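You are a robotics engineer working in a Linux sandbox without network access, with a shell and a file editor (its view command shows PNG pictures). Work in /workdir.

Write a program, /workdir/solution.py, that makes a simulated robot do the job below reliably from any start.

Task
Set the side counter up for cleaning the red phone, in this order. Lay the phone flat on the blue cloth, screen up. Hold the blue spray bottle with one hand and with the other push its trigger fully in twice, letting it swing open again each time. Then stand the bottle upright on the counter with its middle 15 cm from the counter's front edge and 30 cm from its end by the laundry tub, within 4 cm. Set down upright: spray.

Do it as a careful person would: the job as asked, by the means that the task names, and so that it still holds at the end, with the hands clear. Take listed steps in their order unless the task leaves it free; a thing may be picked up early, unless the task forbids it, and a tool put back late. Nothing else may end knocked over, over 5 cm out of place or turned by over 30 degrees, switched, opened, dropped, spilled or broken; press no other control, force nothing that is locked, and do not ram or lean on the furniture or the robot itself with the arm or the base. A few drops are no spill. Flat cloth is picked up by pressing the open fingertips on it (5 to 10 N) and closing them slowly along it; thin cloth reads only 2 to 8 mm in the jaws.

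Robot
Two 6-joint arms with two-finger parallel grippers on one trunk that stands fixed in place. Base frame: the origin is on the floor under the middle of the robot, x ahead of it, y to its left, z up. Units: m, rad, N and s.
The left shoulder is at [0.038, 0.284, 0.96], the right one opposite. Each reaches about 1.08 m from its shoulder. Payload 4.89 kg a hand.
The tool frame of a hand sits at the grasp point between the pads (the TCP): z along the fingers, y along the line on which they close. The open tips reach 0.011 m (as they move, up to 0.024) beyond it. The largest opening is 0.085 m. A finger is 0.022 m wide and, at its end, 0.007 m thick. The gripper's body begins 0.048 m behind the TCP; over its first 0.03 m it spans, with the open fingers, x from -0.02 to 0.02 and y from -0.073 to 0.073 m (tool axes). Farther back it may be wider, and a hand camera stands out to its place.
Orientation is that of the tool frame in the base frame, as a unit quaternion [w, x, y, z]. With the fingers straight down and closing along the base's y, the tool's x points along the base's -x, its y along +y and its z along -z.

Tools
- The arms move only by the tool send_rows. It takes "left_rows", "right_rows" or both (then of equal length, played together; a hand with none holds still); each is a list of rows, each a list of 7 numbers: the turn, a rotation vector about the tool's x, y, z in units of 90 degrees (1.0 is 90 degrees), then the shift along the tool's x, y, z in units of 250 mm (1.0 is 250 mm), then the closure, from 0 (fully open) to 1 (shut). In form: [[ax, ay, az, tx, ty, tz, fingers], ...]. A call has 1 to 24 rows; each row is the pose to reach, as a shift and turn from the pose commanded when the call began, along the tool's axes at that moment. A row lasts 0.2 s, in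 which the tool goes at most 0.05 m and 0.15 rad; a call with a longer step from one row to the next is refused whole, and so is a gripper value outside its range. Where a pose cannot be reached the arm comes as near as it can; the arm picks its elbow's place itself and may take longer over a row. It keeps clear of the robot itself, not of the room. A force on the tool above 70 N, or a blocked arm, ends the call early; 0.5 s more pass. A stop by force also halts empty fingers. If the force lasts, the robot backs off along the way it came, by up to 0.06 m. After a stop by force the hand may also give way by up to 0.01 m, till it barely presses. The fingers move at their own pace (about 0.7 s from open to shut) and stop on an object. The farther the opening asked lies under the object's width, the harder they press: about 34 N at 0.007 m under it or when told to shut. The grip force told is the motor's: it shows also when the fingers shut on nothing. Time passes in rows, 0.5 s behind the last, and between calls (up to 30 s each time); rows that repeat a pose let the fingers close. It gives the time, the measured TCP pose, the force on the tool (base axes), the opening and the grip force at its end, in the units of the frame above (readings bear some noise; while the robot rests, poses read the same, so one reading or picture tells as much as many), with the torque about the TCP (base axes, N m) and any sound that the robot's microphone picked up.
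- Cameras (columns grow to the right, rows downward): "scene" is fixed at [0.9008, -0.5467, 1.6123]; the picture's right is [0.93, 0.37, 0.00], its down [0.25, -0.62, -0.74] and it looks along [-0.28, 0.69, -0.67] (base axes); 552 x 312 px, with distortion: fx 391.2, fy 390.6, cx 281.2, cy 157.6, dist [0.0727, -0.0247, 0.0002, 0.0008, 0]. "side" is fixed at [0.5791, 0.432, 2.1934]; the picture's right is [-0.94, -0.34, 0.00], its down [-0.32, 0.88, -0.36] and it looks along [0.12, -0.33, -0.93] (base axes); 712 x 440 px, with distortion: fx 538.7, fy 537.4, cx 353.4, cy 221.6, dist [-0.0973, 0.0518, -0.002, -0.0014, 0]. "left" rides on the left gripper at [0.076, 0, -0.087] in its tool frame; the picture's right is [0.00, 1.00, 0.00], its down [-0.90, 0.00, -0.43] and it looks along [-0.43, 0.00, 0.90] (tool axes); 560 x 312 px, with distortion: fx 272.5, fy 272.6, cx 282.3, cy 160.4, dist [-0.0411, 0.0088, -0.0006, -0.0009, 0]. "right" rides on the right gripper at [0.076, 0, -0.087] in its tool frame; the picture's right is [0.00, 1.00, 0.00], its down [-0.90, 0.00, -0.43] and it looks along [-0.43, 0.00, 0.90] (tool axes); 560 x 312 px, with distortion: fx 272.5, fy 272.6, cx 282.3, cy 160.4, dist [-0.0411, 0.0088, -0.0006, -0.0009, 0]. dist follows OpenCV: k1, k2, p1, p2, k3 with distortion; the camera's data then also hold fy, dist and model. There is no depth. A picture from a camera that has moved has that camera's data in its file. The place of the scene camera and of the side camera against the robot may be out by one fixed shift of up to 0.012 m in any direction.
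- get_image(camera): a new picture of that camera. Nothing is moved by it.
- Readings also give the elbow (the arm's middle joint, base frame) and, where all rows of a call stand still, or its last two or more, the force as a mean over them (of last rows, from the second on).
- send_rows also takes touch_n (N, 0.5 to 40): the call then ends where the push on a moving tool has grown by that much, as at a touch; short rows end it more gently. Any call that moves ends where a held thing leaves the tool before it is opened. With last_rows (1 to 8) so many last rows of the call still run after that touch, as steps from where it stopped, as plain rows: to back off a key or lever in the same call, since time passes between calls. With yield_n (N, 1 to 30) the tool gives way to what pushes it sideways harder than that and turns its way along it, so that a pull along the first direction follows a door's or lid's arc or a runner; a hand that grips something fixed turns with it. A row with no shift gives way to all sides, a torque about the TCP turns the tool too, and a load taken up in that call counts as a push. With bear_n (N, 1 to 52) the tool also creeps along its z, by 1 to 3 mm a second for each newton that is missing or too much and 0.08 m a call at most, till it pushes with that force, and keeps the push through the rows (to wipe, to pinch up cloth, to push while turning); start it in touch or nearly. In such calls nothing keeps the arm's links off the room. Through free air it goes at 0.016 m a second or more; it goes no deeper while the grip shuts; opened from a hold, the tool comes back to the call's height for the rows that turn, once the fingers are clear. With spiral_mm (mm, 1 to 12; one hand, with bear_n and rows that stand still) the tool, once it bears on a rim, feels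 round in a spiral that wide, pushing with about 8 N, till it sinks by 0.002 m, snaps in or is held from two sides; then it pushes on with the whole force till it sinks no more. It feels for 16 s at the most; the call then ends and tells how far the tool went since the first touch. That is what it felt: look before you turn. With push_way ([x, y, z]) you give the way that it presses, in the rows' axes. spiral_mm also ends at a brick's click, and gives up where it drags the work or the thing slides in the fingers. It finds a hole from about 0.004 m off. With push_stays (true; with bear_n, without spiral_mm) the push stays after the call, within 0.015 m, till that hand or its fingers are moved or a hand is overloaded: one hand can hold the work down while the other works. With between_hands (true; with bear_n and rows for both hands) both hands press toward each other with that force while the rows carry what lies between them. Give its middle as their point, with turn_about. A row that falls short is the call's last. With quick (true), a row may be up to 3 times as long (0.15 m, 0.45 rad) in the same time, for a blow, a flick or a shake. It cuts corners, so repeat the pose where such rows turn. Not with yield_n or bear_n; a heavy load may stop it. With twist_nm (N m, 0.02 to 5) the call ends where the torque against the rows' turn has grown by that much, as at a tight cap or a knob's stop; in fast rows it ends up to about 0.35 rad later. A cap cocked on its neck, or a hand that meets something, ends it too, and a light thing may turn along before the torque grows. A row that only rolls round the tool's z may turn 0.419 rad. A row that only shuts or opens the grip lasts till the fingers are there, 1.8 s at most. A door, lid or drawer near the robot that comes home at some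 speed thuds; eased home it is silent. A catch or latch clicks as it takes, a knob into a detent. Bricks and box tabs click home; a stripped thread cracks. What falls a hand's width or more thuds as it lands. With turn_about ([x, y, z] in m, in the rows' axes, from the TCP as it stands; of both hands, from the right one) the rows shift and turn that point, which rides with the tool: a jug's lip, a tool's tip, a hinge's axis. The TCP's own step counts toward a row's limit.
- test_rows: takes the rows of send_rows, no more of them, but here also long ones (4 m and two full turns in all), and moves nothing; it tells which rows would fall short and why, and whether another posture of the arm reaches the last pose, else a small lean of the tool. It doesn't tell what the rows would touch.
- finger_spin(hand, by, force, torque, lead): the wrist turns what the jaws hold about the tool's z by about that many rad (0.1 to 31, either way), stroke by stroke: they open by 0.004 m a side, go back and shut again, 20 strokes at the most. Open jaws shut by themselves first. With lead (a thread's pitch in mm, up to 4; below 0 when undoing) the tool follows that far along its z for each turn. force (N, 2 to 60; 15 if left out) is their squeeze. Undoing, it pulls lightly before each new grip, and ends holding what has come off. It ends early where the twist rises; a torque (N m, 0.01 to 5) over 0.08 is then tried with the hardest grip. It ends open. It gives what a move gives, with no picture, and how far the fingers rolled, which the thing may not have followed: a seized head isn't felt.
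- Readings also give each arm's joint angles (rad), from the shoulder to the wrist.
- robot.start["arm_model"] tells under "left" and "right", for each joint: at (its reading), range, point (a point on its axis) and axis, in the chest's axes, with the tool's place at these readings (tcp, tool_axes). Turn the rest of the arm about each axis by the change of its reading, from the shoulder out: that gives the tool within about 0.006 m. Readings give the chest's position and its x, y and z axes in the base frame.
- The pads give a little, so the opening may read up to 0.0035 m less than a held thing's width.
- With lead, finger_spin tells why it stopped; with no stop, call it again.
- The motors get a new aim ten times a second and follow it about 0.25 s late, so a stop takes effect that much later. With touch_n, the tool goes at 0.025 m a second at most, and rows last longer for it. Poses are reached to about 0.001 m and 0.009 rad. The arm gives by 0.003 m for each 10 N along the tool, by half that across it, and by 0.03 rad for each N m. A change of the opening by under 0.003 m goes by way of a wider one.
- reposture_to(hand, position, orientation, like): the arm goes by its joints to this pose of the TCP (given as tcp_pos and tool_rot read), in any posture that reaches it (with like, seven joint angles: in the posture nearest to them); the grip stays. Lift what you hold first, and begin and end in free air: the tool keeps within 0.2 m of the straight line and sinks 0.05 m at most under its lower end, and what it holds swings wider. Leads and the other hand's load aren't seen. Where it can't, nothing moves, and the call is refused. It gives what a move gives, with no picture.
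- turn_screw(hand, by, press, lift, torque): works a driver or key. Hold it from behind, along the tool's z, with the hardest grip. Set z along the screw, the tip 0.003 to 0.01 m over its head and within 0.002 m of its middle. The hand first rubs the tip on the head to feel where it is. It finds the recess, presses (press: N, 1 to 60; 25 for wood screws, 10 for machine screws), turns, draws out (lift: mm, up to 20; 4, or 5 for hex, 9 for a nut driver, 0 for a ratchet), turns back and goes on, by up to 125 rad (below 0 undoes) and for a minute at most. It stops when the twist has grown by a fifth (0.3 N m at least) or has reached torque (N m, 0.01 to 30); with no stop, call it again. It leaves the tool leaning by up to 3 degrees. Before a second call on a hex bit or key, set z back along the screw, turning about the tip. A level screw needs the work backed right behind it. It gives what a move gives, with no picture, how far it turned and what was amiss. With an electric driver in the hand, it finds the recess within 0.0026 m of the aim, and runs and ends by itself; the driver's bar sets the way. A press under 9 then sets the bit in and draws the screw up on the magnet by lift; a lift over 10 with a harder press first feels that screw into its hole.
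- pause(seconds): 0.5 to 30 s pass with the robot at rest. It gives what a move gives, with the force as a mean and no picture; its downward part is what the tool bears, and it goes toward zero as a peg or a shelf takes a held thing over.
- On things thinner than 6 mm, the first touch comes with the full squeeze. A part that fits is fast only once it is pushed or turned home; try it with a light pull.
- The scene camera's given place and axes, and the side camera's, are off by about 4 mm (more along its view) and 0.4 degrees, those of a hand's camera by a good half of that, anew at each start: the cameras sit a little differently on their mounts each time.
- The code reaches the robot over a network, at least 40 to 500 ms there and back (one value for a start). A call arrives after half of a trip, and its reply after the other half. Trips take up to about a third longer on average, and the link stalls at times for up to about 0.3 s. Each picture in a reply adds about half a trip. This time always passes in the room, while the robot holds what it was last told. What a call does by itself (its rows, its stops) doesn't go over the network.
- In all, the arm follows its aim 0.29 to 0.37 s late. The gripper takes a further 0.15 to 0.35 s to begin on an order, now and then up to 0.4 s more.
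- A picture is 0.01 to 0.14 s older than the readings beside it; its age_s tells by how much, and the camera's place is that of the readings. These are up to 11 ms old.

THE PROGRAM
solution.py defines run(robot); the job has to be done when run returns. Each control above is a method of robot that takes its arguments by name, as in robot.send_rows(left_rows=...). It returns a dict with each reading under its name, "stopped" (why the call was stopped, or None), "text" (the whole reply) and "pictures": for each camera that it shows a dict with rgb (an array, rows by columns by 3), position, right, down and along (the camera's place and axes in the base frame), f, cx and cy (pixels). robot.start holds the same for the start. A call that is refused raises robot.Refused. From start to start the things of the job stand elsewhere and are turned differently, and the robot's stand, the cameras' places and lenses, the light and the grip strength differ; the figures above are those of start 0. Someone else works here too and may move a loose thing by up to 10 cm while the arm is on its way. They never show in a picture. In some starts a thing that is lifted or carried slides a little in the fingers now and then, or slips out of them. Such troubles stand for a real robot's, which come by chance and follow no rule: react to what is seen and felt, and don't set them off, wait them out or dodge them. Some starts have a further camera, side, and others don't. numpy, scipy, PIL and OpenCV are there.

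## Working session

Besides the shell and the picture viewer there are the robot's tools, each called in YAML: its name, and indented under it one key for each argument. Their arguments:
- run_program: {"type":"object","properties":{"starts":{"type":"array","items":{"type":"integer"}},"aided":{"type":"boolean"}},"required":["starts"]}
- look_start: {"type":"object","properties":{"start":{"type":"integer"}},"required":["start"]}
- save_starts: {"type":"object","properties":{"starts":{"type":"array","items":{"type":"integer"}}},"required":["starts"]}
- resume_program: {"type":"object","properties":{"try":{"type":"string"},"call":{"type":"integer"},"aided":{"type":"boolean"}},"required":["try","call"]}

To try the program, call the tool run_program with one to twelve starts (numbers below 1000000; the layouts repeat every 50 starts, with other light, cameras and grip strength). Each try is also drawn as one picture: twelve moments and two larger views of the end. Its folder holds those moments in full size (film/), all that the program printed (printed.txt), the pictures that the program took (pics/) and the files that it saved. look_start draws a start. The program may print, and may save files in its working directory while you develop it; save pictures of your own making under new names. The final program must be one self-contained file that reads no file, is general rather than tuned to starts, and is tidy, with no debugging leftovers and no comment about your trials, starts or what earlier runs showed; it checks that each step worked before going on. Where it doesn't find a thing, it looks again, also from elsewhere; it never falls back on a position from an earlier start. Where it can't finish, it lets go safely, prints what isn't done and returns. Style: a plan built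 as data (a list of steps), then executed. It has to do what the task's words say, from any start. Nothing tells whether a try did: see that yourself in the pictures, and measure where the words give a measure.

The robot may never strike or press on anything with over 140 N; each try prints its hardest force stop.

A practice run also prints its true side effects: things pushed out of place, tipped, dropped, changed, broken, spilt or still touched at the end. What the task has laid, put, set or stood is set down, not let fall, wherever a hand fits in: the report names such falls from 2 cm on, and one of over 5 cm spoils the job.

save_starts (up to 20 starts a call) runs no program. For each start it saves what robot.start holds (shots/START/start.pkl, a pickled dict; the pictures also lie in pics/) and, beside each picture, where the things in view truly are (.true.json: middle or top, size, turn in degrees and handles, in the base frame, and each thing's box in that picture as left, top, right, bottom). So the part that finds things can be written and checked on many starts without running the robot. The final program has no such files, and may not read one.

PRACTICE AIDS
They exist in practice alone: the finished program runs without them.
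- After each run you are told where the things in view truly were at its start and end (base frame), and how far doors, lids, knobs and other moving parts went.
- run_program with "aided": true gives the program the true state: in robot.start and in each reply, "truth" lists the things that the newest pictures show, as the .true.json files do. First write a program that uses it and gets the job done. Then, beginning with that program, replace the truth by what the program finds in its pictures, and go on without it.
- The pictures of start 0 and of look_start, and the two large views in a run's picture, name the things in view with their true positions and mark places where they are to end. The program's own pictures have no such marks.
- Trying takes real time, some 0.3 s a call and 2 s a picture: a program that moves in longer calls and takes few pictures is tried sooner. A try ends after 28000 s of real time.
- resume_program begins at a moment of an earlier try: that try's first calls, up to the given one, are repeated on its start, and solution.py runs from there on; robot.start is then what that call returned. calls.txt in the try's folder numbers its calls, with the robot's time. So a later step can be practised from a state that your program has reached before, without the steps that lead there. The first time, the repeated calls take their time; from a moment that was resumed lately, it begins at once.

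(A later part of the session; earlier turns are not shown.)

```bash
cd /workdir; cat src/p1.py
```

```text
"""Set the side counter up for cleaning the phone.

The job is the list PLAN at the end of this file.  Lengths are in m, angles in rad, forces in N.
A pose is a 4 x 4 matrix in the base frame.  A place is (x, y, z, yaw, lean): z is the height of the thing's
lowest point, and lean, about its own x axis, is 0 except for a bottle that has fallen.
"""
from collections import namedtuple
from functools import lru_cache
from itertools import product

import cv2
import numpy as np
from scipy import ndimage
from scipy.optimize import minimize
from scipy.signal import find_peaks
from scipy.sparse.csgraph import dijkstra
from scipy.spatial.transform import Rotation

HANDS = ("left", "right")
OTHER = {"left": "right", "right": "left"}
SIDE = {"left": 1, "right": -1}
UP = np.array([0.0, 0.0, 1.0])
deg = np.radians
ALL_YAWS = deg(np.arange(-180, 180, 15))

# What the task asks for.
STROKES = 2
FROM_FRONT, FROM_END, GOAL_TOLERANCE = 0.15, 0.30, 0.04

# The things.  Phone: x along it.  Bottle: x toward the nozzle, origin under the neck.
PHONE_WIDTH, CLOTH_THICK = 0.073, 0.002
FLAT_SIZES = {"phone": (0.153, PHONE_WIDTH, 0.007), "cloth": (0.138, 0.138, CLOTH_THICK)}
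BOTTLE_MIDDLE = 0.005
NECK_HEIGHT, NECK_WIDTH = 0.147, 0.028
COLLAR_HEIGHT, COLLAR_WIDTH = 0.171, 0.033
HEAD_HEIGHT, HEAD_WIDTH = 0.207, 0.024
TRIGGER_PIVOT = np.array([0.0365, 0.0, 0.203])
TRIGGER_KNEE = np.array([0.047, 0.0, 0.171])
TRIGGER_SWING = deg(20)
UPRIGHT, LYING = deg(8), deg(95)

# The gripper, and its camera in the tool frame.
FULL_OPEN = 0.085
EYE_AT, EYE_WAY = np.array([0.076, 0.0, -0.087]), np.array([-0.43, 0.0, 0.90])

# The part of the counter that is searched for things: x and y ranges from its front corner by the tub.
WORK_AREA = [(0.0, 0.42), (-0.95, -0.05)]

# Space to keep out of, as (low, high) corners from the counter's front corner by the tub.
KEEP_OUT = [
    ((-0.01, -1.12, -1.0), (0.6, 0.7, 0.0)),      # counter and tub
    ((0.417, -0.595, 0.0), (0.6, -0.19, 0.302)),  # parts cabinet
    ((0.32, -1.07, 0.0), (0.6, -0.69, 0.135)),    # bins
    ((0.04, -0.155, 0.0), (0.42, 0.04, 0.15)),    # the strip where the clear jug stands
    ((0.0, -1.12, 0.0), (0.32, -0.88, 0.02)),     # small tools at the far end
    ((0.6, -2.0, -1.0), (1.0, 2.0, 2.0)),         # wall
]


class Setback(Exception):
    """A step did not go as planned; the executor makes all safe and tries again."""


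# ---------------------------------------------------------------- geometry

def unit(v):
    return np.asarray(v, float) / np.linalg.norm(v, axis=-1, keepdims=True)


def dot(a, b):
    return np.sum(a * b, axis=-1)


def wrap(angle):
    return (angle + np.pi) % (2 * np.pi) - np.pi


def heading(angle):
    return np.stack([np.cos(angle), np.sin(angle), np.zeros_like(angle, float)], -1)


def pose(axes, origin):
    out = np.zeros(np.broadcast_shapes(np.shape(axes)[:-2], np.shape(origin)[:-1]) + (4, 4))
    out[..., :3, :3], out[..., :3, 3], out[..., 3, 3] = axes, origin, 1
    return out


def frame(z, x, origin):
    """The pose with this z axis whose x axis comes nearest to x."""
    z = unit(z)
    x = unit(x - z * dot(x, z)[..., None])
    return pose(np.stack(np.broadcast_arrays(x, np.cross(z, x), z), -1), origin)


def turned(origin, yaw):
    return frame(UP, heading(yaw), origin)


ROUGH_COUNTER = turned([0.6, 0.5, 0.9], 0.0)   # where to start looking for that corner


def rise(lean):
    """How far the middle of the bottle's base is over its lowest point when it leans."""
    return 0.0245 * np.abs(np.sin(lean)) + 0.071 * np.maximum(-np.cos(lean), 0)


def placed(place):
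    x, y, z, yaw, lean = np.moveaxis(np.asarray(place, float), -1, 0)
    up = np.cos(lean)[..., None] * UP - np.sin(lean)[..., None] * heading(yaw + np.pi / 2)
    return frame(up, heading(yaw), np.stack([x, y, z + rise(lean)], -1))


def place_of(at):
    lean = np.arctan2(at[2, 1], at[2, 2])
    return np.array([*at[:2, 3], at[2, 3] - rise(lean), np.arctan2(at[1, 0], at[0, 0]), lean])


def aimed(head, pitch, point):
    """A tool pose that points along a heading, pitched down, and closes on a level line."""
    way = heading(head)
    return frame(way * np.cos(pitch) - UP * np.sin(pitch), -way * np.sin(pitch) - UP * np.cos(pitch), point)


def shifted(at, shift):
    return pose(at[..., :3, :3], at[..., :3, 3] + shift)


def backed(at, distance):
    return shifted(at, -distance * at[..., :3, 2])


def pivoted(at, point, turn):
    matrix = turn.as_matrix()
    return pose(matrix, point - matrix @ point) @ at


def moved(at, points):
    return points @ np.swapaxes(at[..., :3, :3], -1, -2) + at[..., None, :3, 3]


def turn_between(a, b):
    return Rotation.from_matrix(a[:3, :3].T @ b[:3, :3]).as_rotvec()


def straight(a, b, step):
    """Poses from a (left out) to b, at most step apart and turning in proportion."""
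    turn, shift = turn_between(a, b), b[:3, 3] - a[:3, 3]
    count = int(max(np.linalg.norm(shift), np.linalg.norm(turn) / 4) / step) + 1
    part = np.arange(1, count + 1)[:, None] / count
    return pose(a[:3, :3] @ Rotation.from_rotvec(turn * part).as_matrix(), a[:3, 3] + shift * part)


def box(at, low, high):
    low, high = np.array(low), np.array(high)
    return np.linalg.inv(at @ pose(np.eye(3), (low + high) / 2)), (high - low) / 2


def outside(points, block):
    """How far points lie outside a box (below 0: inside)."""
    over = np.abs(points @ block[0][:3, :3].T + block[0][:3, 3]) - block[1]
    return np.linalg.norm(np.maximum(over, 0), axis=-1) + np.minimum(over.max(-1), 0)


def beads(a, b, radius, count):
    """Balls (x, y, z, radius) strung from a to b."""
    a, b = np.asarray(a, float)[..., None, :], np.asarray(b, float)[..., None, :]
    centres = a + (b - a) * np.linspace(0, 1, count)[:, None]
    return np.concatenate([centres, np.full(centres.shape[:-1] + (1,), radius)], -1)


def balls_moved(at, balls):
    centres = moved(at, balls[:, :3])
    return np.concatenate([centres, np.broadcast_to(balls[:, 3:], centres.shape[:-1] + (1,))], -1)


def balls_apart(a, b):
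    square = dot(a[..., :3], a[..., :3])[..., None] + dot(b[..., :3], b[..., :3])[..., None, :] \
        - 2 * a[..., :3] @ np.swapaxes(b[..., :3], -1, -2)
    return (np.sqrt(np.abs(square)) - a[..., 3:] - b[..., None, :, 3]).min((-2, -1))


# ---------------------------------------------------------------- shapes

def tip_reach(opening):
    """How far the fingertips stand beyond the TCP: they swing forward as they close."""
    link, pivot = 0.0572, 0.005
    forward = lambda width: np.sqrt(link ** 2 - (width / 2 - pivot) ** 2)
    return 0.011 + forward(opening) - forward(FULL_OPEN)


PALM_BALLS = np.vstack([beads((0, 0, -0.25), (0, 0, -0.1), 0.043, 6),
                        beads((0, -0.04, -0.072), (0, 0.04, -0.072), 0.028, 3),
                        beads((-0.04, 0, -0.112), (-0.04, 0, -0.093), 0.028, 2),
                        [(0.078, 0, -0.1, 0.026)]])


def finger_balls(opening):
    y, tip = opening / 2, tip_reach(opening)
    return np.array([(0, side * (y + out), tip - back, radius) for side in (1, -1)
                     for out, back, radius in ((0.003, 0.009, 0.012), (0.004, 0.026, 0.013), (0.008, 0.05, 0.021))])


def finger_parts(opening):
    """The fingers as convex parts: each a pad, and the links behind it."""
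    y, tip = opening / 2, tip_reach(opening)
    ring = lambda z, half, inner, outer: [(x, across, z) for x in (-half, half) for across in (inner, outer)]
    pad = ring(tip + 0.002, 0.013, y - 0.002, y + 0.009) + ring(tip - 0.04, 0.014, y - 0.002, y + 0.018)
    links = ring(tip - 0.033, 0.02, y + 0.002, y + 0.025) + ring(-0.06, 0.022, y - 0.005, y + 0.04)
    return [np.array(part) * (1, side, 1) for part in (pad, links) for side in (1, -1)]


def band(low, high):
    """A convex part between two oval rings, each given as (z, half length, half width)."""
    angle = np.linspace(0, 2 * np.pi, 24, endpoint=False)
    return np.vstack([heading(angle) * (length, width, 0) + z * UP for z, length, width in (low, high)])


def slab(outline, width):
    """A convex part: an outline of (x, z) points drawn out along y."""
    return np.array([(x, y, z) for x, z in outline for y in (-width / 2, width / 2)])


@lru_cache
def bottle_parts(swing=0.0):
    """The bottle as convex parts, (colour, corners), with its trigger pushed in by an angle."""
    body = [(0.0, 0.041, 0.0245), (0.071, 0.042, 0.0249), (0.08, 0.041, 0.0246), (0.095, 0.0343, 0.0207),
            (0.11, 0.0263, 0.0178), (0.125, 0.018, 0.0165), (0.139, 0.0125, 0.0125), (0.162, 0.0125, 0.0125)]
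    trigger = [slab([(0.033, 0.2), (0.04, 0.2), (0.047, 0.171), (0.04, 0.171)], 0.013),
               slab([(0.04, 0.171), (0.047, 0.171), (0.0435, 0.155), (0.038, 0.155)], 0.013)]
    hinge = Rotation.from_rotvec([0, swing, 0])
    return [("blue" if low[0] > 0.075 else "label", band(low, high)) for low, high in zip(body, body[1:])] + [
        ("orange", band((0.162, 0.0158, 0.0158), (0.182, 0.0158, 0.0158))),
        ("orange", band((0.182, 0.0105, 0.0105), (0.194, 0.0105, 0.0105))),
        ("white", slab([(-0.041, 0.183), (-0.035, 0.181), (-0.018, 0.192), (-0.018, 0.221), (-0.031, 0.218)], 0.024)),
        ("white", slab([(-0.018, 0.192), (0.012, 0.194), (0.044, 0.202), (0.044, 0.224), (-0.018, 0.221)], 0.024)),
        ("orange", slab([(0.044, 0.206), (0.058, 0.206), (0.058, 0.221), (0.044, 0.221)], 0.015)),
    ] + [("orange", hinge.apply(part - TRIGGER_PIVOT) + TRIGGER_PIVOT) for part in trigger]


# A grip's pose is the tool's, in the thing's frame; turn is the angle by which the closing fingers turn the thing.
Grip = namedtuple("Grip", "pose opening width cost turn", defaults=[0.0])
Shape = namedtuple("Shape", "balls blocks")   # as a load, and as something in the way

SHAPES = {
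    "phone": Shape(np.vstack([beads((-0.06, y, 0.004), (0.06, y, 0.004), 0.022, 5) for y in (-0.02, 0.02)]),
                   [((-0.08, -0.04, 0), (0.08, 0.04, 0.045))]),
    "bottle": Shape(np.vstack([beads((x, 0, 0.025), (x, 0, 0.085), 0.027, 3) for x in (-0.015, 0.015)]
                              + [beads((0, 0, 0.12), (0, 0, 0.17), 0.022, 3), [(0.042, 0, 0.167, 0.013)],
                                 beads((-0.028, 0, 0.205), (0.046, 0, 0.21), 0.018, 4)]),
                    [((-0.05, -0.034, 0), (0.05, 0.034, 0.11)), ((-0.034, -0.028, 0.11), (0.034, 0.028, 0.16)),
                     ((-0.049, -0.025, 0.148), (0.067, 0.025, 0.232))]),
}


def phone_grips():
    """Across the phone's width, leaning along its length, the lowest finger corner just off the counter."""
    grips = []
    for head, lean in product((0, np.pi), deg(np.arange(-48, 49, 6))):
        tips = heading(head) * 0.014 * np.sin(lean) + UP * (0.001 + 0.011 * abs(np.sin(lean)))
        grips.append(Grip(backed(aimed(head, np.pi / 2 - lean, tips), tip_reach(PHONE_WIDTH)),
                          FULL_OPEN, PHONE_WIDTH, 2.5 * lean ** 2))
    return grips


def collar_grips():
    """Round the bottle's collar from behind or above: the trigger stays free and its push goes into the pads."""
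    return [Grip(backed(aimed(0.0, pitch, COLLAR_HEIGHT * UP), 0.013), opening, COLLAR_WIDTH,
                 0.5 * (pitch - deg(30)) ** 2 + 0.5 * (opening < FULL_OPEN))
            for pitch in deg(np.arange(20, 101, 10)) for opening in (FULL_OPEN, 0.056)]


def head_grips():
    """On the flat sides of the bottle's head, from the front; taken askew, the closing pads turn it square."""
    return [Grip(backed(aimed(np.pi + skew, pitch, HEAD_HEIGHT * UP), 0.019), opening, HEAD_WIDTH,
                 0.5 + 0.5 * (opening < FULL_OPEN) + 6 * abs(skew), skew)
            for skew, pitch, opening in [*product([0.0], deg(np.arange(20, 81, 15)), (FULL_OPEN, 0.05)),
                                         *product(deg([-26, -13, 13, 26]), deg([20, 35, 50]), [FULL_OPEN])]]


def neck_grips():
    """Round the neck from the broad side, one finger inside the trigger, the tips clear of a counter under it.

    For a standing bottle they are the last resort: its head overhangs the fingers and tips it if it comes down.
    """
    grips = []
    for side, skew, pitch in product((1, -1), deg([-22, -11, 0, 11, 22]), deg(np.arange(-55, 36, 15))):
        at = aimed(side * (np.pi / 2 + skew), pitch, NECK_HEIGHT * UP)
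        across, wide, deep = np.abs(at[1, :3])
        beyond = min((0.016 - 0.011 * across - 0.029 * wide) / deep, 0.013)
        grips += [Grip(backed(at, tip_reach(NECK_WIDTH) - beyond) @ roll, 0.044, NECK_WIDTH + 0.004 * abs(pitch),
                       8.5 + 2 * pitch ** 2 + 3 * abs(skew)) for roll in (np.eye(4), np.diag([-1.0, -1, 1, 1]))]
    return grips


def trigger_touches(hand):
    """Poses in the bottle's frame for shut fingers to lie sideways against the trigger, just under its knee."""
    return np.array([backed(aimed(np.pi + SIDE[hand] * deg(75), pitch,
                                  TRIGGER_KNEE + (0.0105, 0, -0.011 / np.cos(pitch))), 0.01)
                     for pitch in deg([20, 28, 36])])


# ---------------------------------------------------------------- arms and routes

class Arm:
    """Closed-form kinematics of one arm, elbow up; the right arm is worked out as a mirrored left one."""

    def __init__(self, start, hand):
        model = start["arm_model"][hand]
        self.mirror = np.array([1.0, SIDE[hand], 1.0])
        self.chest = np.array(start["chest position"])
        points, tcp = np.array(model["point"]) * self.mirror, np.array(model["tcp"]) * self.mirror
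        axes = np.array(model["axis"]) * self.mirror * SIDE[hand]
        across, wrist = unit(axes[1]), unit(axes[5])
        length = lambda v, axis: np.linalg.norm(v - axis * (v @ axis))
        self.root = points[0]
        self.upper, self.fore = length(points[3] - points[1], across), length(points[4] - points[3], across)
        self.inset = (points[0] - points[5]) @ across
        self.link, self.hand = (tcp - points[5]) @ wrist, length(tcp - points[5], wrist)
        self.low, self.high = np.delete(model["range"], 2, axis=0).T + [[0.05], [-0.05]]
        self.low[[2, 4]], self.high[4] = 0.2, np.pi - 0.2

    def joints(self, at):
        """Joint angles for tool poses; NaN out of reach, near a limit or near a singular posture."""
        axes = at[..., :3, :3] * np.outer(self.mirror, self.mirror)
        x, z = axes[..., 0], axes[..., 2]
        wrist = (at[..., :3, 3] - self.chest) * self.mirror - self.root - self.hand * z
        with np.errstate(invalid="ignore", divide="ignore"):
            swing = np.arctan2(wrist[..., 1], wrist[..., 0]) \
                + np.arcsin(self.inset / np.hypot(wrist[..., 0], wrist[..., 1]))
            ahead, across = heading(swing), heading(swing + np.pi / 2)
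            bend = np.arccos(-dot(z, across))
            link = unit(np.cross(z, across))
            end = wrist - self.link * link
            out, up = dot(end, ahead), end[..., 2]
            elbow = np.arccos((out ** 2 + up ** 2 - self.upper ** 2 - self.fore ** 2) / (2 * self.upper * self.fore))
            lift = np.arctan2(out, up) - np.arctan2(self.fore * np.sin(elbow), self.upper + self.fore * np.cos(elbow))
            pitch = (lift + elbow - np.arctan2(-link[..., 2], dot(link, ahead)) - self.low[3]) % (2 * np.pi)
            roll = np.arctan2(dot(x, np.cross(z, link)), -dot(x, link))
        q = np.stack([-swing, lift, elbow, pitch + self.low[3], bend, roll], -1)
        return np.where(((q > self.low) & (q < self.high)).all(-1, keepdims=True), q, np.nan)

    def shape(self, q):
        """The tool's pose and balls along the arm (upper arm first) for joint angles."""
        ahead, across = heading(-q[..., 0]), heading(np.pi / 2 - q[..., 0])
        lean = lambda angle: np.sin(angle)[..., None] * ahead + np.cos(angle)[..., None] * UP
        elbow = self.root + self.upper * lean(q[..., 1])
        end = elbow + self.fore * lean(q[..., 1] + q[..., 2])
        pitch = q[..., 1] + q[..., 2] - q[..., 3]
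        link, inner = lean(pitch + np.pi / 2), end - self.inset * across
        z = -np.sin(q[..., 4:5]) * lean(pitch) - np.cos(q[..., 4:5]) * across
        x = np.sin(q[..., 5:]) * np.cross(z, link) - np.cos(q[..., 5:]) * link
        tcp = inner + self.link * link + self.hand * z
        balls = np.concatenate([beads(self.root - 0.138 * across, elbow - 0.138 * across, 0.06, 6),
                                beads(elbow, end, 0.05, 8), beads(end + 0.015 * across, inner, 0.047, 4),
                                beads(inner - 0.015 * link, inner + self.link * link, 0.045, 3)], -2)
        balls[..., :3] = balls[..., :3] * self.mirror + self.chest
        return frame(z * self.mirror, x * self.mirror, tcp * self.mirror + self.chest), balls

    def balls(self, q, opening):
        tool, links = self.shape(q)
        return np.concatenate([links, balls_moved(tool, np.vstack([PALM_BALLS, finger_balls(opening)]))], -2)


class Space:
    """The room one arm has: among boxes (the counter first), the other arm and its own links."""

    def __init__(self, arm, blocks, other, opening, load=None):
        self.arm, self.blocks, self.other, self.opening, self.load = arm, blocks, other, opening, load

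    def gap(self, q, touching=False):
        """The least clearance at each posture; with touching, fingers and load may meet the counter."""
        q = np.asarray(q)
        out, good = np.full(q.shape[:-1], -1.0), np.isfinite(q).all(-1)
        body = self.arm.balls(q[good], self.opening)
        solid = body.shape[-2] - 6 * touching
        every = body if self.load is None else np.concatenate(
            [body, balls_moved(self.arm.shape(q[good])[0], self.load)], -2)
        gaps = [(outside(balls[..., :3], block) - balls[..., 3]).min(-1)
                for block, balls in zip(self.blocks, [body[:, :solid]] + [every] * len(self.blocks))]
        gaps.append(3 * balls_apart(body[:, :17], body[:, 26:]))
        if self.other is not None:
            gaps.append(balls_apart(every, self.other))
        out[good] = np.min(gaps, axis=0)
        return out

    def cost(self, at, touching=False):
        """How awkward and tight tool poses are; infinite where they cannot be taken."""
        q = self.arm.joints(at)
        gap = self.gap(q, touching)
        return np.where(gap > 0.002, strain(q) + 2 * short_of(gap, 0.04), np.inf)


def short_of(value, enough):
    return (np.maximum(enough - value, 0) / enough) ** 2


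def strain(q):
    return 2 * short_of(q[..., 2], 0.9) + 3 * short_of(np.sin(q[..., 4]), 0.65) \
        + short_of(np.pi - np.abs(q[..., 5]), 0.7)


def route(start, goal, stops, weights, judge, turning=()):
    """The cheapest way by straight legs over some of the stops, as close-set points, or None.

    judge gives each point's extra cost, infinite where it is barred; turning lists the angles that wrap.
    """
    def step(a, b):
        out = b - a
        out[..., list(turning)] = wrap(out[..., list(turning)])
        return out

    def leg(a, b):
        count = int(np.linalg.norm(step(a, b) * weights) / 0.008) + 2
        return a + step(a, b) * np.linspace(0, 1, count)[:, None]

    def search(nodes, guess):
        """The nodes on the best way from the first to the last; a leg is judged only once it seems to lie on it."""
        lengths = np.linalg.norm(step(nodes[:, None], nodes[None]) * weights, axis=-1) + 0.01
        costs, judged = lengths * guess(lengths), set()
        for _ in range(80):
            total, before = dijkstra(costs, indices=0, return_predecessors=True)
            if not np.isfinite(total[-1]):
                break
            path = [len(nodes) - 1]
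            while path[0]:
                path.insert(0, before[path[0]])
            fresh = set(zip(path, path[1:])) - judged
            if not fresh:
                return nodes[path]
            for a, b in fresh:
                costs[a, b] = max(costs[a, b], lengths[a, b] * (1 + judge(leg(nodes[a], nodes[b]), True).mean()))
            judged |= fresh
        return None

    extra = judge(stops, False)
    free = np.isfinite(extra)
    extra = np.pad(extra[free], 1)
    rough = search(np.vstack([start, stops[free], goal]),
                   lambda lengths: (1 + (extra + extra[:, None]) / 2) * (1 + lengths / 0.1))
    if rough is None:
        return None
    smooth = search(rough, lambda _: 1)
    nodes = rough if smooth is None else smooth
    return np.vstack([leg(a, b)[1:] for a, b in zip(nodes, nodes[1:])])


def free_route(space, start, goal):
    """Tool poses for an empty hand's way between two postures, or None."""
    random = np.random.default_rng(0)
    stops = start + (goal - start) * random.random((400, 1)) \
        + random.normal(size=(400, 6)) * random.uniform(0.1, 0.6, (400, 1))
    stops = np.clip(stops, space.arm.low + 0.1, space.arm.high - 0.1)
    least = min(0.02, space.gap([start, goal]).min() - 0.003)

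    def judge(q, _):
        gap = space.gap(q)
        ahead = space.arm.shape(q)[0][:, 0, 3] > 0.3
        return np.where((gap > least) & ahead, 8 * short_of(gap, 0.08), np.inf)

    way = route(start, goal, stops, np.array([0.7, 0.7, 0.5, 0.25, 0.25, 0.1]), judge)
    return None if way is None else space.arm.shape(way)[0]


def carry_route(space, grip, start, goal, counter):
    """Tool poses that take a held thing, low over the counter, from place to place, or None."""
    random = np.random.default_rng(0)
    stops = start + (goal - start) * random.random((600, 1))
    stops[:, :2] += random.normal(size=(600, 2)) * random.uniform(0.02, 0.15, (600, 1))
    stops[:, 2] += random.choice([0, 0, 0.02, 0.04], 600)
    stops[:, 3] = start[3] + wrap(goal[3] - start[3]) * random.random(600) \
        + random.normal(size=600) * random.choice([0.3, 0.8, 2.0], 600)
    stops[:, 4] = start[4] + (goal[4] - start[4]) * random.uniform(-0.3, 1.3, 600).clip(0, 1)
    ends = np.array([start, goal])
    inward = lambda places: moved(np.linalg.inv(counter), places[:, :3])[:, 0]
    least = min(0.012, space.gap(space.arm.joints(placed(ends) @ grip), True).min() - 0.003)
    brink = min(0.04, inward(ends).min() - 0.003)

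    def judge(places, in_a_row):
        q = space.arm.joints(placed(places) @ grip)
        gap = space.gap(q, True)
        smooth = not in_a_row or np.abs(np.diff(q, axis=0)).max() < 0.4
        extra = 15 * short_of(gap, 0.05) + 0.5 * strain(q) + 3 * short_of(inward(places), 0.1) \
            + 80 * np.maximum(places[:, 2] - ends[:, 2].max(), 0)
        return np.where((gap > least) & (inward(places) > brink) & smooth, extra, np.inf)

    way = route(start, goal, stops, np.array([1, 1, 1, 0.15, 0.2]), judge, turning=[3])
    return None if way is None else placed(way) @ grip
```

```bash
cd /workdir; cat src/p2.py
```

```text
# ---------------------------------------------------------------- seeing

COLOURS = ("none", "blue", "label", "orange", "white")


def ramp(value, zero, width):
    return np.clip((value - zero) / width, -1, 1)


def grid(at, xs, ys):
    """Points of a pose's x-y plane, as rows of x and columns of y."""
    return moved(at, np.stack(np.meshgrid(xs, ys, [0.0], indexing="ij"), -1)[:, :, 0])


class Picture:
    """A hand camera's picture, with the parts that the robot itself fills marked as unknown."""

    def __init__(self, data, hand, tool):
        self.data, self.hand, self.tool, self.eye = data, hand, tool, np.array(data["position"])
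        self.axes = np.array([data["right"], data["down"], data["along"]])
        self.light = np.log(cv2.GaussianBlur(data["rgb"].astype(np.float32), (0, 0), 0.6) + 4)
        self.known = np.ones(self.light.shape[:2], np.float32)
        self.maps, self.stack = {}, None

    def project(self, points):
        local = (points - self.eye) @ self.axes.T
        x, y = np.moveaxis(local[..., :2] / np.maximum(local[..., 2:], 0.01), -1, 0)
        k1, k2, p1, p2, k3 = self.data.get("dist", np.zeros(5))
        r = np.minimum(x * x + y * y, 2.0)
        gain = 1 + r * (k1 + r * (k2 + r * k3)) + 2 * p1 * y.clip(-2, 2) + 2 * p2 * x.clip(-2, 2)
        return np.stack([self.data["f"] * (x * gain + p2 * r) + self.data["cx"],
                         self.data.get("fy", self.data["f"]) * (y * gain + p1 * r) + self.data["cy"]], -1)

    def sample(self, image, points):
        """An image's values where a grid of points shows; 0 beyond its border."""
        return cv2.remap(image, self.project(points).astype(np.float32), None, cv2.INTER_LINEAR)

    def blank(self, image, corners):
        cv2.fillConvexPoly(image, cv2.convexHull(self.project(corners).astype(np.int32)), 0)

    def hide(self, parts, balls):
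        for corners in parts:
            self.blank(self.known, corners)
        for ball in balls:
            way = ball[:3] - self.eye
            depth = way @ self.axes[2]
            if depth > 1.5 * ball[3] and depth > 0.5 * np.linalg.norm(way):
                radius = self.data["f"] * ball[3] * np.linalg.norm(way) / depth ** 2
                cv2.circle(self.known, self.project(ball[:3]).astype(int).tolist(), int(radius) + 2, 0, -1)

    def adjust(self, neutral, seat):
        """Correct the camera's place, and map the evidence (-1 to 1) for each colour against a neutral one."""
        self.eye = self.eye + self.tool[:3, :3] @ seat
        red, green, blue = np.moveaxis(self.light - neutral, -1, 0)
        reddish, bluish = red - green, blue - green
        least = lambda *maps: np.min(maps, axis=0)
        dark = ramp(-green, 0.85, 0.35)
        deep_blue = np.maximum(ramp(bluish, 0.27, 0.08), least(ramp(blue - red, 0.2, 0.25), dark))
        orange = least(ramp(reddish, np.minimum(0.16 - 0.1 * bluish, 0.32), 0.08), ramp(-bluish, 0.22, 0.15),
                       ramp(-reddish, -0.75, 0.1))
        pale = least(ramp(green, -0.8, 0.2), ramp(-np.abs(blue - red), -0.32, 0.1))
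        phone = np.maximum(dark, least(ramp(reddish, 0.4, 0.2), ramp(bluish, -0.45, 0.1)))
        cloth = least(np.maximum(ramp(blue - red, 0.24, 0.12), ramp(-reddish, 0.16, 0.08)), ramp(-bluish, -0.33, 0.05))
        bottle = np.maximum(ramp(bluish, 0.27, 0.08), orange) > 0
        maps = {"none": 0 * pale, "blue": deep_blue, "orange": 2 * orange, "white": 0.3 * (pale - 1),
                "label": np.max([deep_blue, orange, 0.5 * (pale - 1)], axis=0),
                "phone": phone * ~bottle, "cloth": cloth * ~(bottle | (phone > 0))}
        self.maps = {name: (image * self.known).astype(np.float32) for name, image in maps.items()}
        self.maps["orange"] += (1 - self.known) * maps["orange"].clip(0)
        self.stack = np.array([self.maps[colour] for colour in COLOURS])

    def match(self, parts):
        """The colour index and the evidence at each pixel that coloured convex parts would cover."""
        spots = self.project(np.vstack([corners for _, corners in parts]))
        size = self.known.shape[::-1]
        low, high = np.clip([spots.min(0), spots.max(0) + 2], 0, size).astype(int)
        if (high <= low).any():
            return np.zeros(0, int), np.zeros(0)
        outlines = np.split(((spots - low) * 16).astype(np.int32), np.cumsum([len(c) for _, c in parts])[:-1])
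        canvas = np.zeros((high - low)[::-1], np.uint8)
        for index in np.argsort([-np.linalg.norm(corners.mean(0) - self.eye) for _, corners in parts]):
            cv2.fillConvexPoly(canvas, cv2.convexHull(outlines[index]), COLOURS.index(parts[index][0]), shift=4)
        rows, columns = np.nonzero(canvas)
        colours = canvas[rows, columns]
        return colours, self.stack[colours, rows + low[1], columns + low[0]]


def flat_template(size, yaw, cell, reach):
    """Weights for a rectangle seen from above: above 0 just inside its outline, below 0 just outside."""
    ticks = np.arange(-reach, reach + 1) * cell
    over = np.abs(grid(turned(np.zeros(3), -yaw), ticks, ticks)[..., :2]) - np.array(size[:2]) / 2
    beyond = over.max(-1)
    band = np.where(beyond < 0, 0.04 + 0.96 * (beyond > -0.01), 1.0 * (beyond < 0.012))
    return (-ramp(beyond, 0, max(cell, 0.0015)) * band).astype(np.float32)


def search_flat(pictures, name, at, spans, cell, yaws):
    """The best place for a flat thing within spans of a pose: (place, agreement, share of it in view)."""
    size = FLAT_SIZES[name]
    reach = int((np.hypot(*size[:2]) / 2 + 0.018) / cell)
    xs, ys = (np.arange(round(low / cell) - reach, round(high / cell) + reach + 1) * cell for low, high in spans)
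    points = grid(shifted(at, size[2] * UP), xs, ys)
    views = np.array([picture.sample(picture.maps[name], points) for picture in pictures])
    evidence = views.sum(0) / np.maximum(np.abs(views).sum(0), 1)
    templates = [flat_template(size, yaw, cell, reach) for yaw in yaws]
    scores = np.array([cv2.matchTemplate(evidence, template, cv2.TM_CCORR) for template in templates])
    turn, row, column = np.unravel_index(scores.argmax(), scores.shape)
    products = evidence[row:row + 2 * reach + 1, column:column + 2 * reach + 1] * templates[turn]
    halves = [products[templates[turn] > 0], products[templates[turn] < 0]]
    place = np.array([*(points[row + reach, column + reach] - size[2] * UP), place_of(at)[3] + yaws[turn], 0])
    return (place, min(half.sum() / max(np.abs(half).sum(), 1) for half in halves),
            np.abs(halves[0]).sum() / templates[turn].clip(0).sum())


def fit_flat(pictures, name, place, least=0.4):
    """A flat thing's place, refined from a rough one, or None if the pictures do not show it there."""
    for span, cell, turns in ((0.02, 0.002, np.arange(-12, 13, 3)), (0.004, 0.001, np.arange(-3, 3.1, 0.75))):
        place, agreement, seen = search_flat(pictures, name, placed(place), [(-span, span)] * 2, cell, deg(turns))
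    trace("Q", (name, round(float(agreement), 2), round(float(seen), 2)))
    return place if agreement > least and seen > 0.3 else None


def find_flat(pictures, name, counter):
    rough = search_flat(pictures, name, counter, WORK_AREA, 0.004, deg(np.arange(-90, 90, 6)))[0]
    return fit_flat(pictures, name, rough)


def find_cloth(pictures, counter, phone):
    """Where the cloth lies, leaving out what a phone at the given pose may cover of it."""
    corners = moved(phone, np.array(list(product((-0.5, 0.5), (-0.5, 0.5), (0, 1)))) * FLAT_SIZES["phone"])
    for picture in pictures:
        picture.blank(picture.maps["cloth"], corners)
    return find_flat(pictures, "cloth", counter)


def bottle_match(pictures, at, swing=0.0):
    parts = [(colour, moved(at, corners)) for colour, corners in bottle_parts(swing)]
    return [np.concatenate(column) for column in zip(*(picture.match(parts) for picture in pictures))]


def bottle_score(pictures, at, swing=0.0):
    return bottle_match(pictures, at, swing)[1].sum()


def shows_bottle(pictures, at):
    colours, evidence = bottle_match(pictures, at)
    blue, orange = (evidence[colours == COLOURS.index(colour)] for colour in ("blue", "orange"))
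    trace("Q", ("bottle", round(float(blue.sum() / max(np.abs(blue).sum(), 1)), 2), round(float(orange.sum() / max(np.abs(orange).sum(), 1)), 2), int(np.abs(blue).sum()), int(np.abs(orange).sum())))
    return blue.sum() > 0.45 * np.abs(blue).sum() + 60 \
        and orange.sum() > -0.2 * np.abs(orange).sum() - 0.08 * blue.sum()


# How far a rough pose of the bottle may be out: along x, y and z, and in lean, pitch and yaw.
STANDING = np.array([0.007, 0.007, 0.002, 0, 0, 0.15])
FALLEN = np.array([0.01, 0.01, 0.004, 0.1, 0, 0.12])
IN_HAND = np.array([0.005, 0.005, 0.008, 0.06, 0.06, 0.08])


def fit_bottle(pictures, guesses, slack):
    """The bottle's pose, refined from the best of some guesses, or None if the pictures do not show it there."""
    at = max(guesses, key=lambda guess: bottle_score(pictures, guess))
    free, neck = slack > 0, moved(at, NECK_HEIGHT * UP[None])[0]
    facing = Rotation.from_rotvec(place_of(at)[3] * UP)
    weight = 0.004 * np.abs(bottle_match(pictures, at)[1]).sum()

    def varied(values):
        change = np.zeros(6)
        change[free] = values * slack[free]
        return shifted(pivoted(at, neck, facing * Rotation.from_euler("xyz", change[3:]) * facing.inv()), change[:3])

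    values = np.zeros(free.sum())
    for spread in (0.8, 0.3):
        simplex = values + spread * np.vstack([0 * values, np.eye(len(values))])
        values = minimize(lambda v: weight * v @ v - bottle_score(pictures, varied(v)), values, method="Nelder-Mead",
                          options={"initial_simplex": simplex, "xatol": 0.04, "fatol": np.inf, "maxfev": 400}).x
    return varied(values) if shows_bottle(pictures, varied(values)) else None


def bottle_guesses(pictures, counter, lean):
    """Rough poses for a bottle that leans so far, each way round: where its colours best line up along its axis."""
    cell, layers = 0.004, []
    points = grid(counter, *(np.arange(low, high, cell) for low, high in WORK_AREA))
    for colour, up in (("blue", 0.085), ("blue", 0.11), ("blue", 0.13), ("blue", 0.15), ("orange", COLLAR_HEIGHT)):
        level = points + (rise(lean) + up * np.cos(lean)) * UP
        votes = sum(picture.sample(picture.maps[colour], level) for picture in pictures)
        layers.append((cv2.GaussianBlur(votes, (0, 0), 1.5), up * np.sin(lean) / cell))
    for way in ALL_YAWS:
        votes = sum(ndimage.shift(layer, -out * heading(way)[:2], order=0) for layer, out in layers)
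        foot = points[np.unravel_index(votes.argmax(), votes.shape)]
        yield from placed([(*foot, place_of(counter)[3] + way + side * np.pi / 2, side * lean) for side in (1, -1)])


def find_bottle(pictures, counter):
    """Where the bottle stands or lies: roughly from its colours, then exactly from its shape.  None if not seen."""
    standing = fit_bottle(pictures, bottle_guesses(pictures, counter, 0.0), STANDING)
    fallen = fit_bottle(pictures, [at for lean in np.linspace(deg(20), LYING, 5)
                                   for at in bottle_guesses(pictures, counter, lean)], FALLEN)
    if fallen is not None and abs(place_of(fallen)[4]) > UPRIGHT \
            and (standing is None or bottle_score(pictures, fallen) > bottle_score(pictures, standing)):
        return place_of(fallen)
    return None if standing is None else place_of(standing)


def find_edge(pictures, at, reach, stretch):
    """The first sharp edge that the pictures agree on, going out along a pose's x: a point on it, or None."""
    outward = np.arange(0, reach, 0.002)
    points, profiles = grid(at, outward, np.arange(-stretch / 2, stretch / 2, 0.004)), []
    for picture in pictures:
        light = cv2.GaussianBlur(picture.sample(picture.light, points), (9, 1), 0)
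        seen = cv2.erode(picture.sample(picture.known, points), np.ones((9, 9))) > 0.99
        change = np.linalg.norm(np.gradient(light, axis=0), axis=-1) + 1e-4
        profiles.append([np.percentile(row[keep], 35) if keep.mean() > 0.6 else np.nan
                         for row, keep in zip(change, seen)])
    counts = np.isfinite(profiles).sum(0)
    sharpness = np.exp(np.nansum(np.log(profiles), axis=0) / counts.clip(1)) * (counts > 1)
    peaks = find_peaks(sharpness, height=max(0.5 * sharpness.max(), 0.015))[0]
    return at[:3, 3] + outward[peaks[0]] * at[:3, 0] if len(peaks) else None


def find_height(pictures):
    """The counter's height, where the lines of sight of both hands to the cloth meet, or None."""
    rough = search_flat(pictures, "cloth", ROUGH_COUNTER, WORK_AREA, 0.004, deg(np.arange(-45, 45, 6)))[0]
    sights = [(picture, fit_flat([picture], "cloth", rough)) for picture in pictures]
    sights = [(picture, place) for picture, place in sights if place is not None]
    if len({picture.hand for picture, _ in sights}) < 2:
        return None
    eyes = np.array([picture.eye for picture, _ in sights])
    ways = unit([place[:3] + CLOTH_THICK * UP for _, place in sights] - eyes)
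    normals = np.eye(3) - ways[:, :, None] * ways[:, None]
    return np.linalg.solve(normals.sum(0), (normals @ eyes[..., None]).sum(0))[2, 0]


def find_counter(pictures):
    """The pose of the counter's front corner by the tub, x into the counter, or None."""
    height = find_height(pictures)
    if height is None:
        return None
    inside = ROUGH_COUNTER[0, 3] + 0.12
    near, far = (find_edge(pictures, turned([inside, y, height], np.pi), 0.2, 0.35) for y in (0.22, -0.28))
    if near is None or far is None:
        return None
    along = unit(near - far)
    yaw = np.arctan2(along[1], along[0])
    end = find_edge([picture for picture in pictures if picture.hand == "left"],
                    turned(near + 0.16 * np.cross(along, UP), yaw), 0.55, 0.28)
    if end is None or abs(yaw - np.pi / 2) > 0.1:
        return None
    return turned(near + along * ((end - near) @ along), yaw - np.pi / 2)


def counter_colour(pictures):
    points = grid(ROUGH_COUNTER, np.arange(0.04, 0.25, 0.01), np.arange(-0.8, -0.2, 0.01))
    return np.median(np.vstack([picture.sample(picture.light, points)[picture.sample(picture.known, points) > 0.99]
                                for picture in pictures]), axis=0)


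def seat_error(pictures):
    """How far a camera sits from its given place, in the tool's axes, from the dark pads of its open fingers."""
    picture = pictures[0]
    brightest = np.max([other.light[..., 1] for other in pictures], axis=0)
    dark = cv2.GaussianBlur(ramp(np.median(brightest) - brightest, 0.8, 0.3).astype(np.float32), (0, 0), 1.2)
    edges = [((0.0105, 0.0447, -0.02), (0.0105, 0.0447, 0.008), -1),     # ends, and the pad's side along y
             ((-0.008, 0.0425, 0.01), (0.008, 0.0425, 0.01), 1),
             ((-0.0115, 0.0425, -0.012), (-0.0115, 0.0425, 0.006), 1)]
    inner, outer = (np.vstack([(np.linspace(a, b, 10) + (0, within * pad, 0)) * (1, side, 1)
                               for a, b, pad in edges for side in (1, -1)]) for within in (0.0008, -0.0008))
    error = np.zeros(3)
    for cell in (0.001, 0.0002):
        errors = error + cell * np.array(list(product(range(-9, 10), repeat=3)))
        darkness = lambda points: picture.sample(dark, moved(picture.tool, points - errors[:, None])).sum(1)
        error = errors[np.argmax(darkness(inner) - darkness(outer))]
    return error
```

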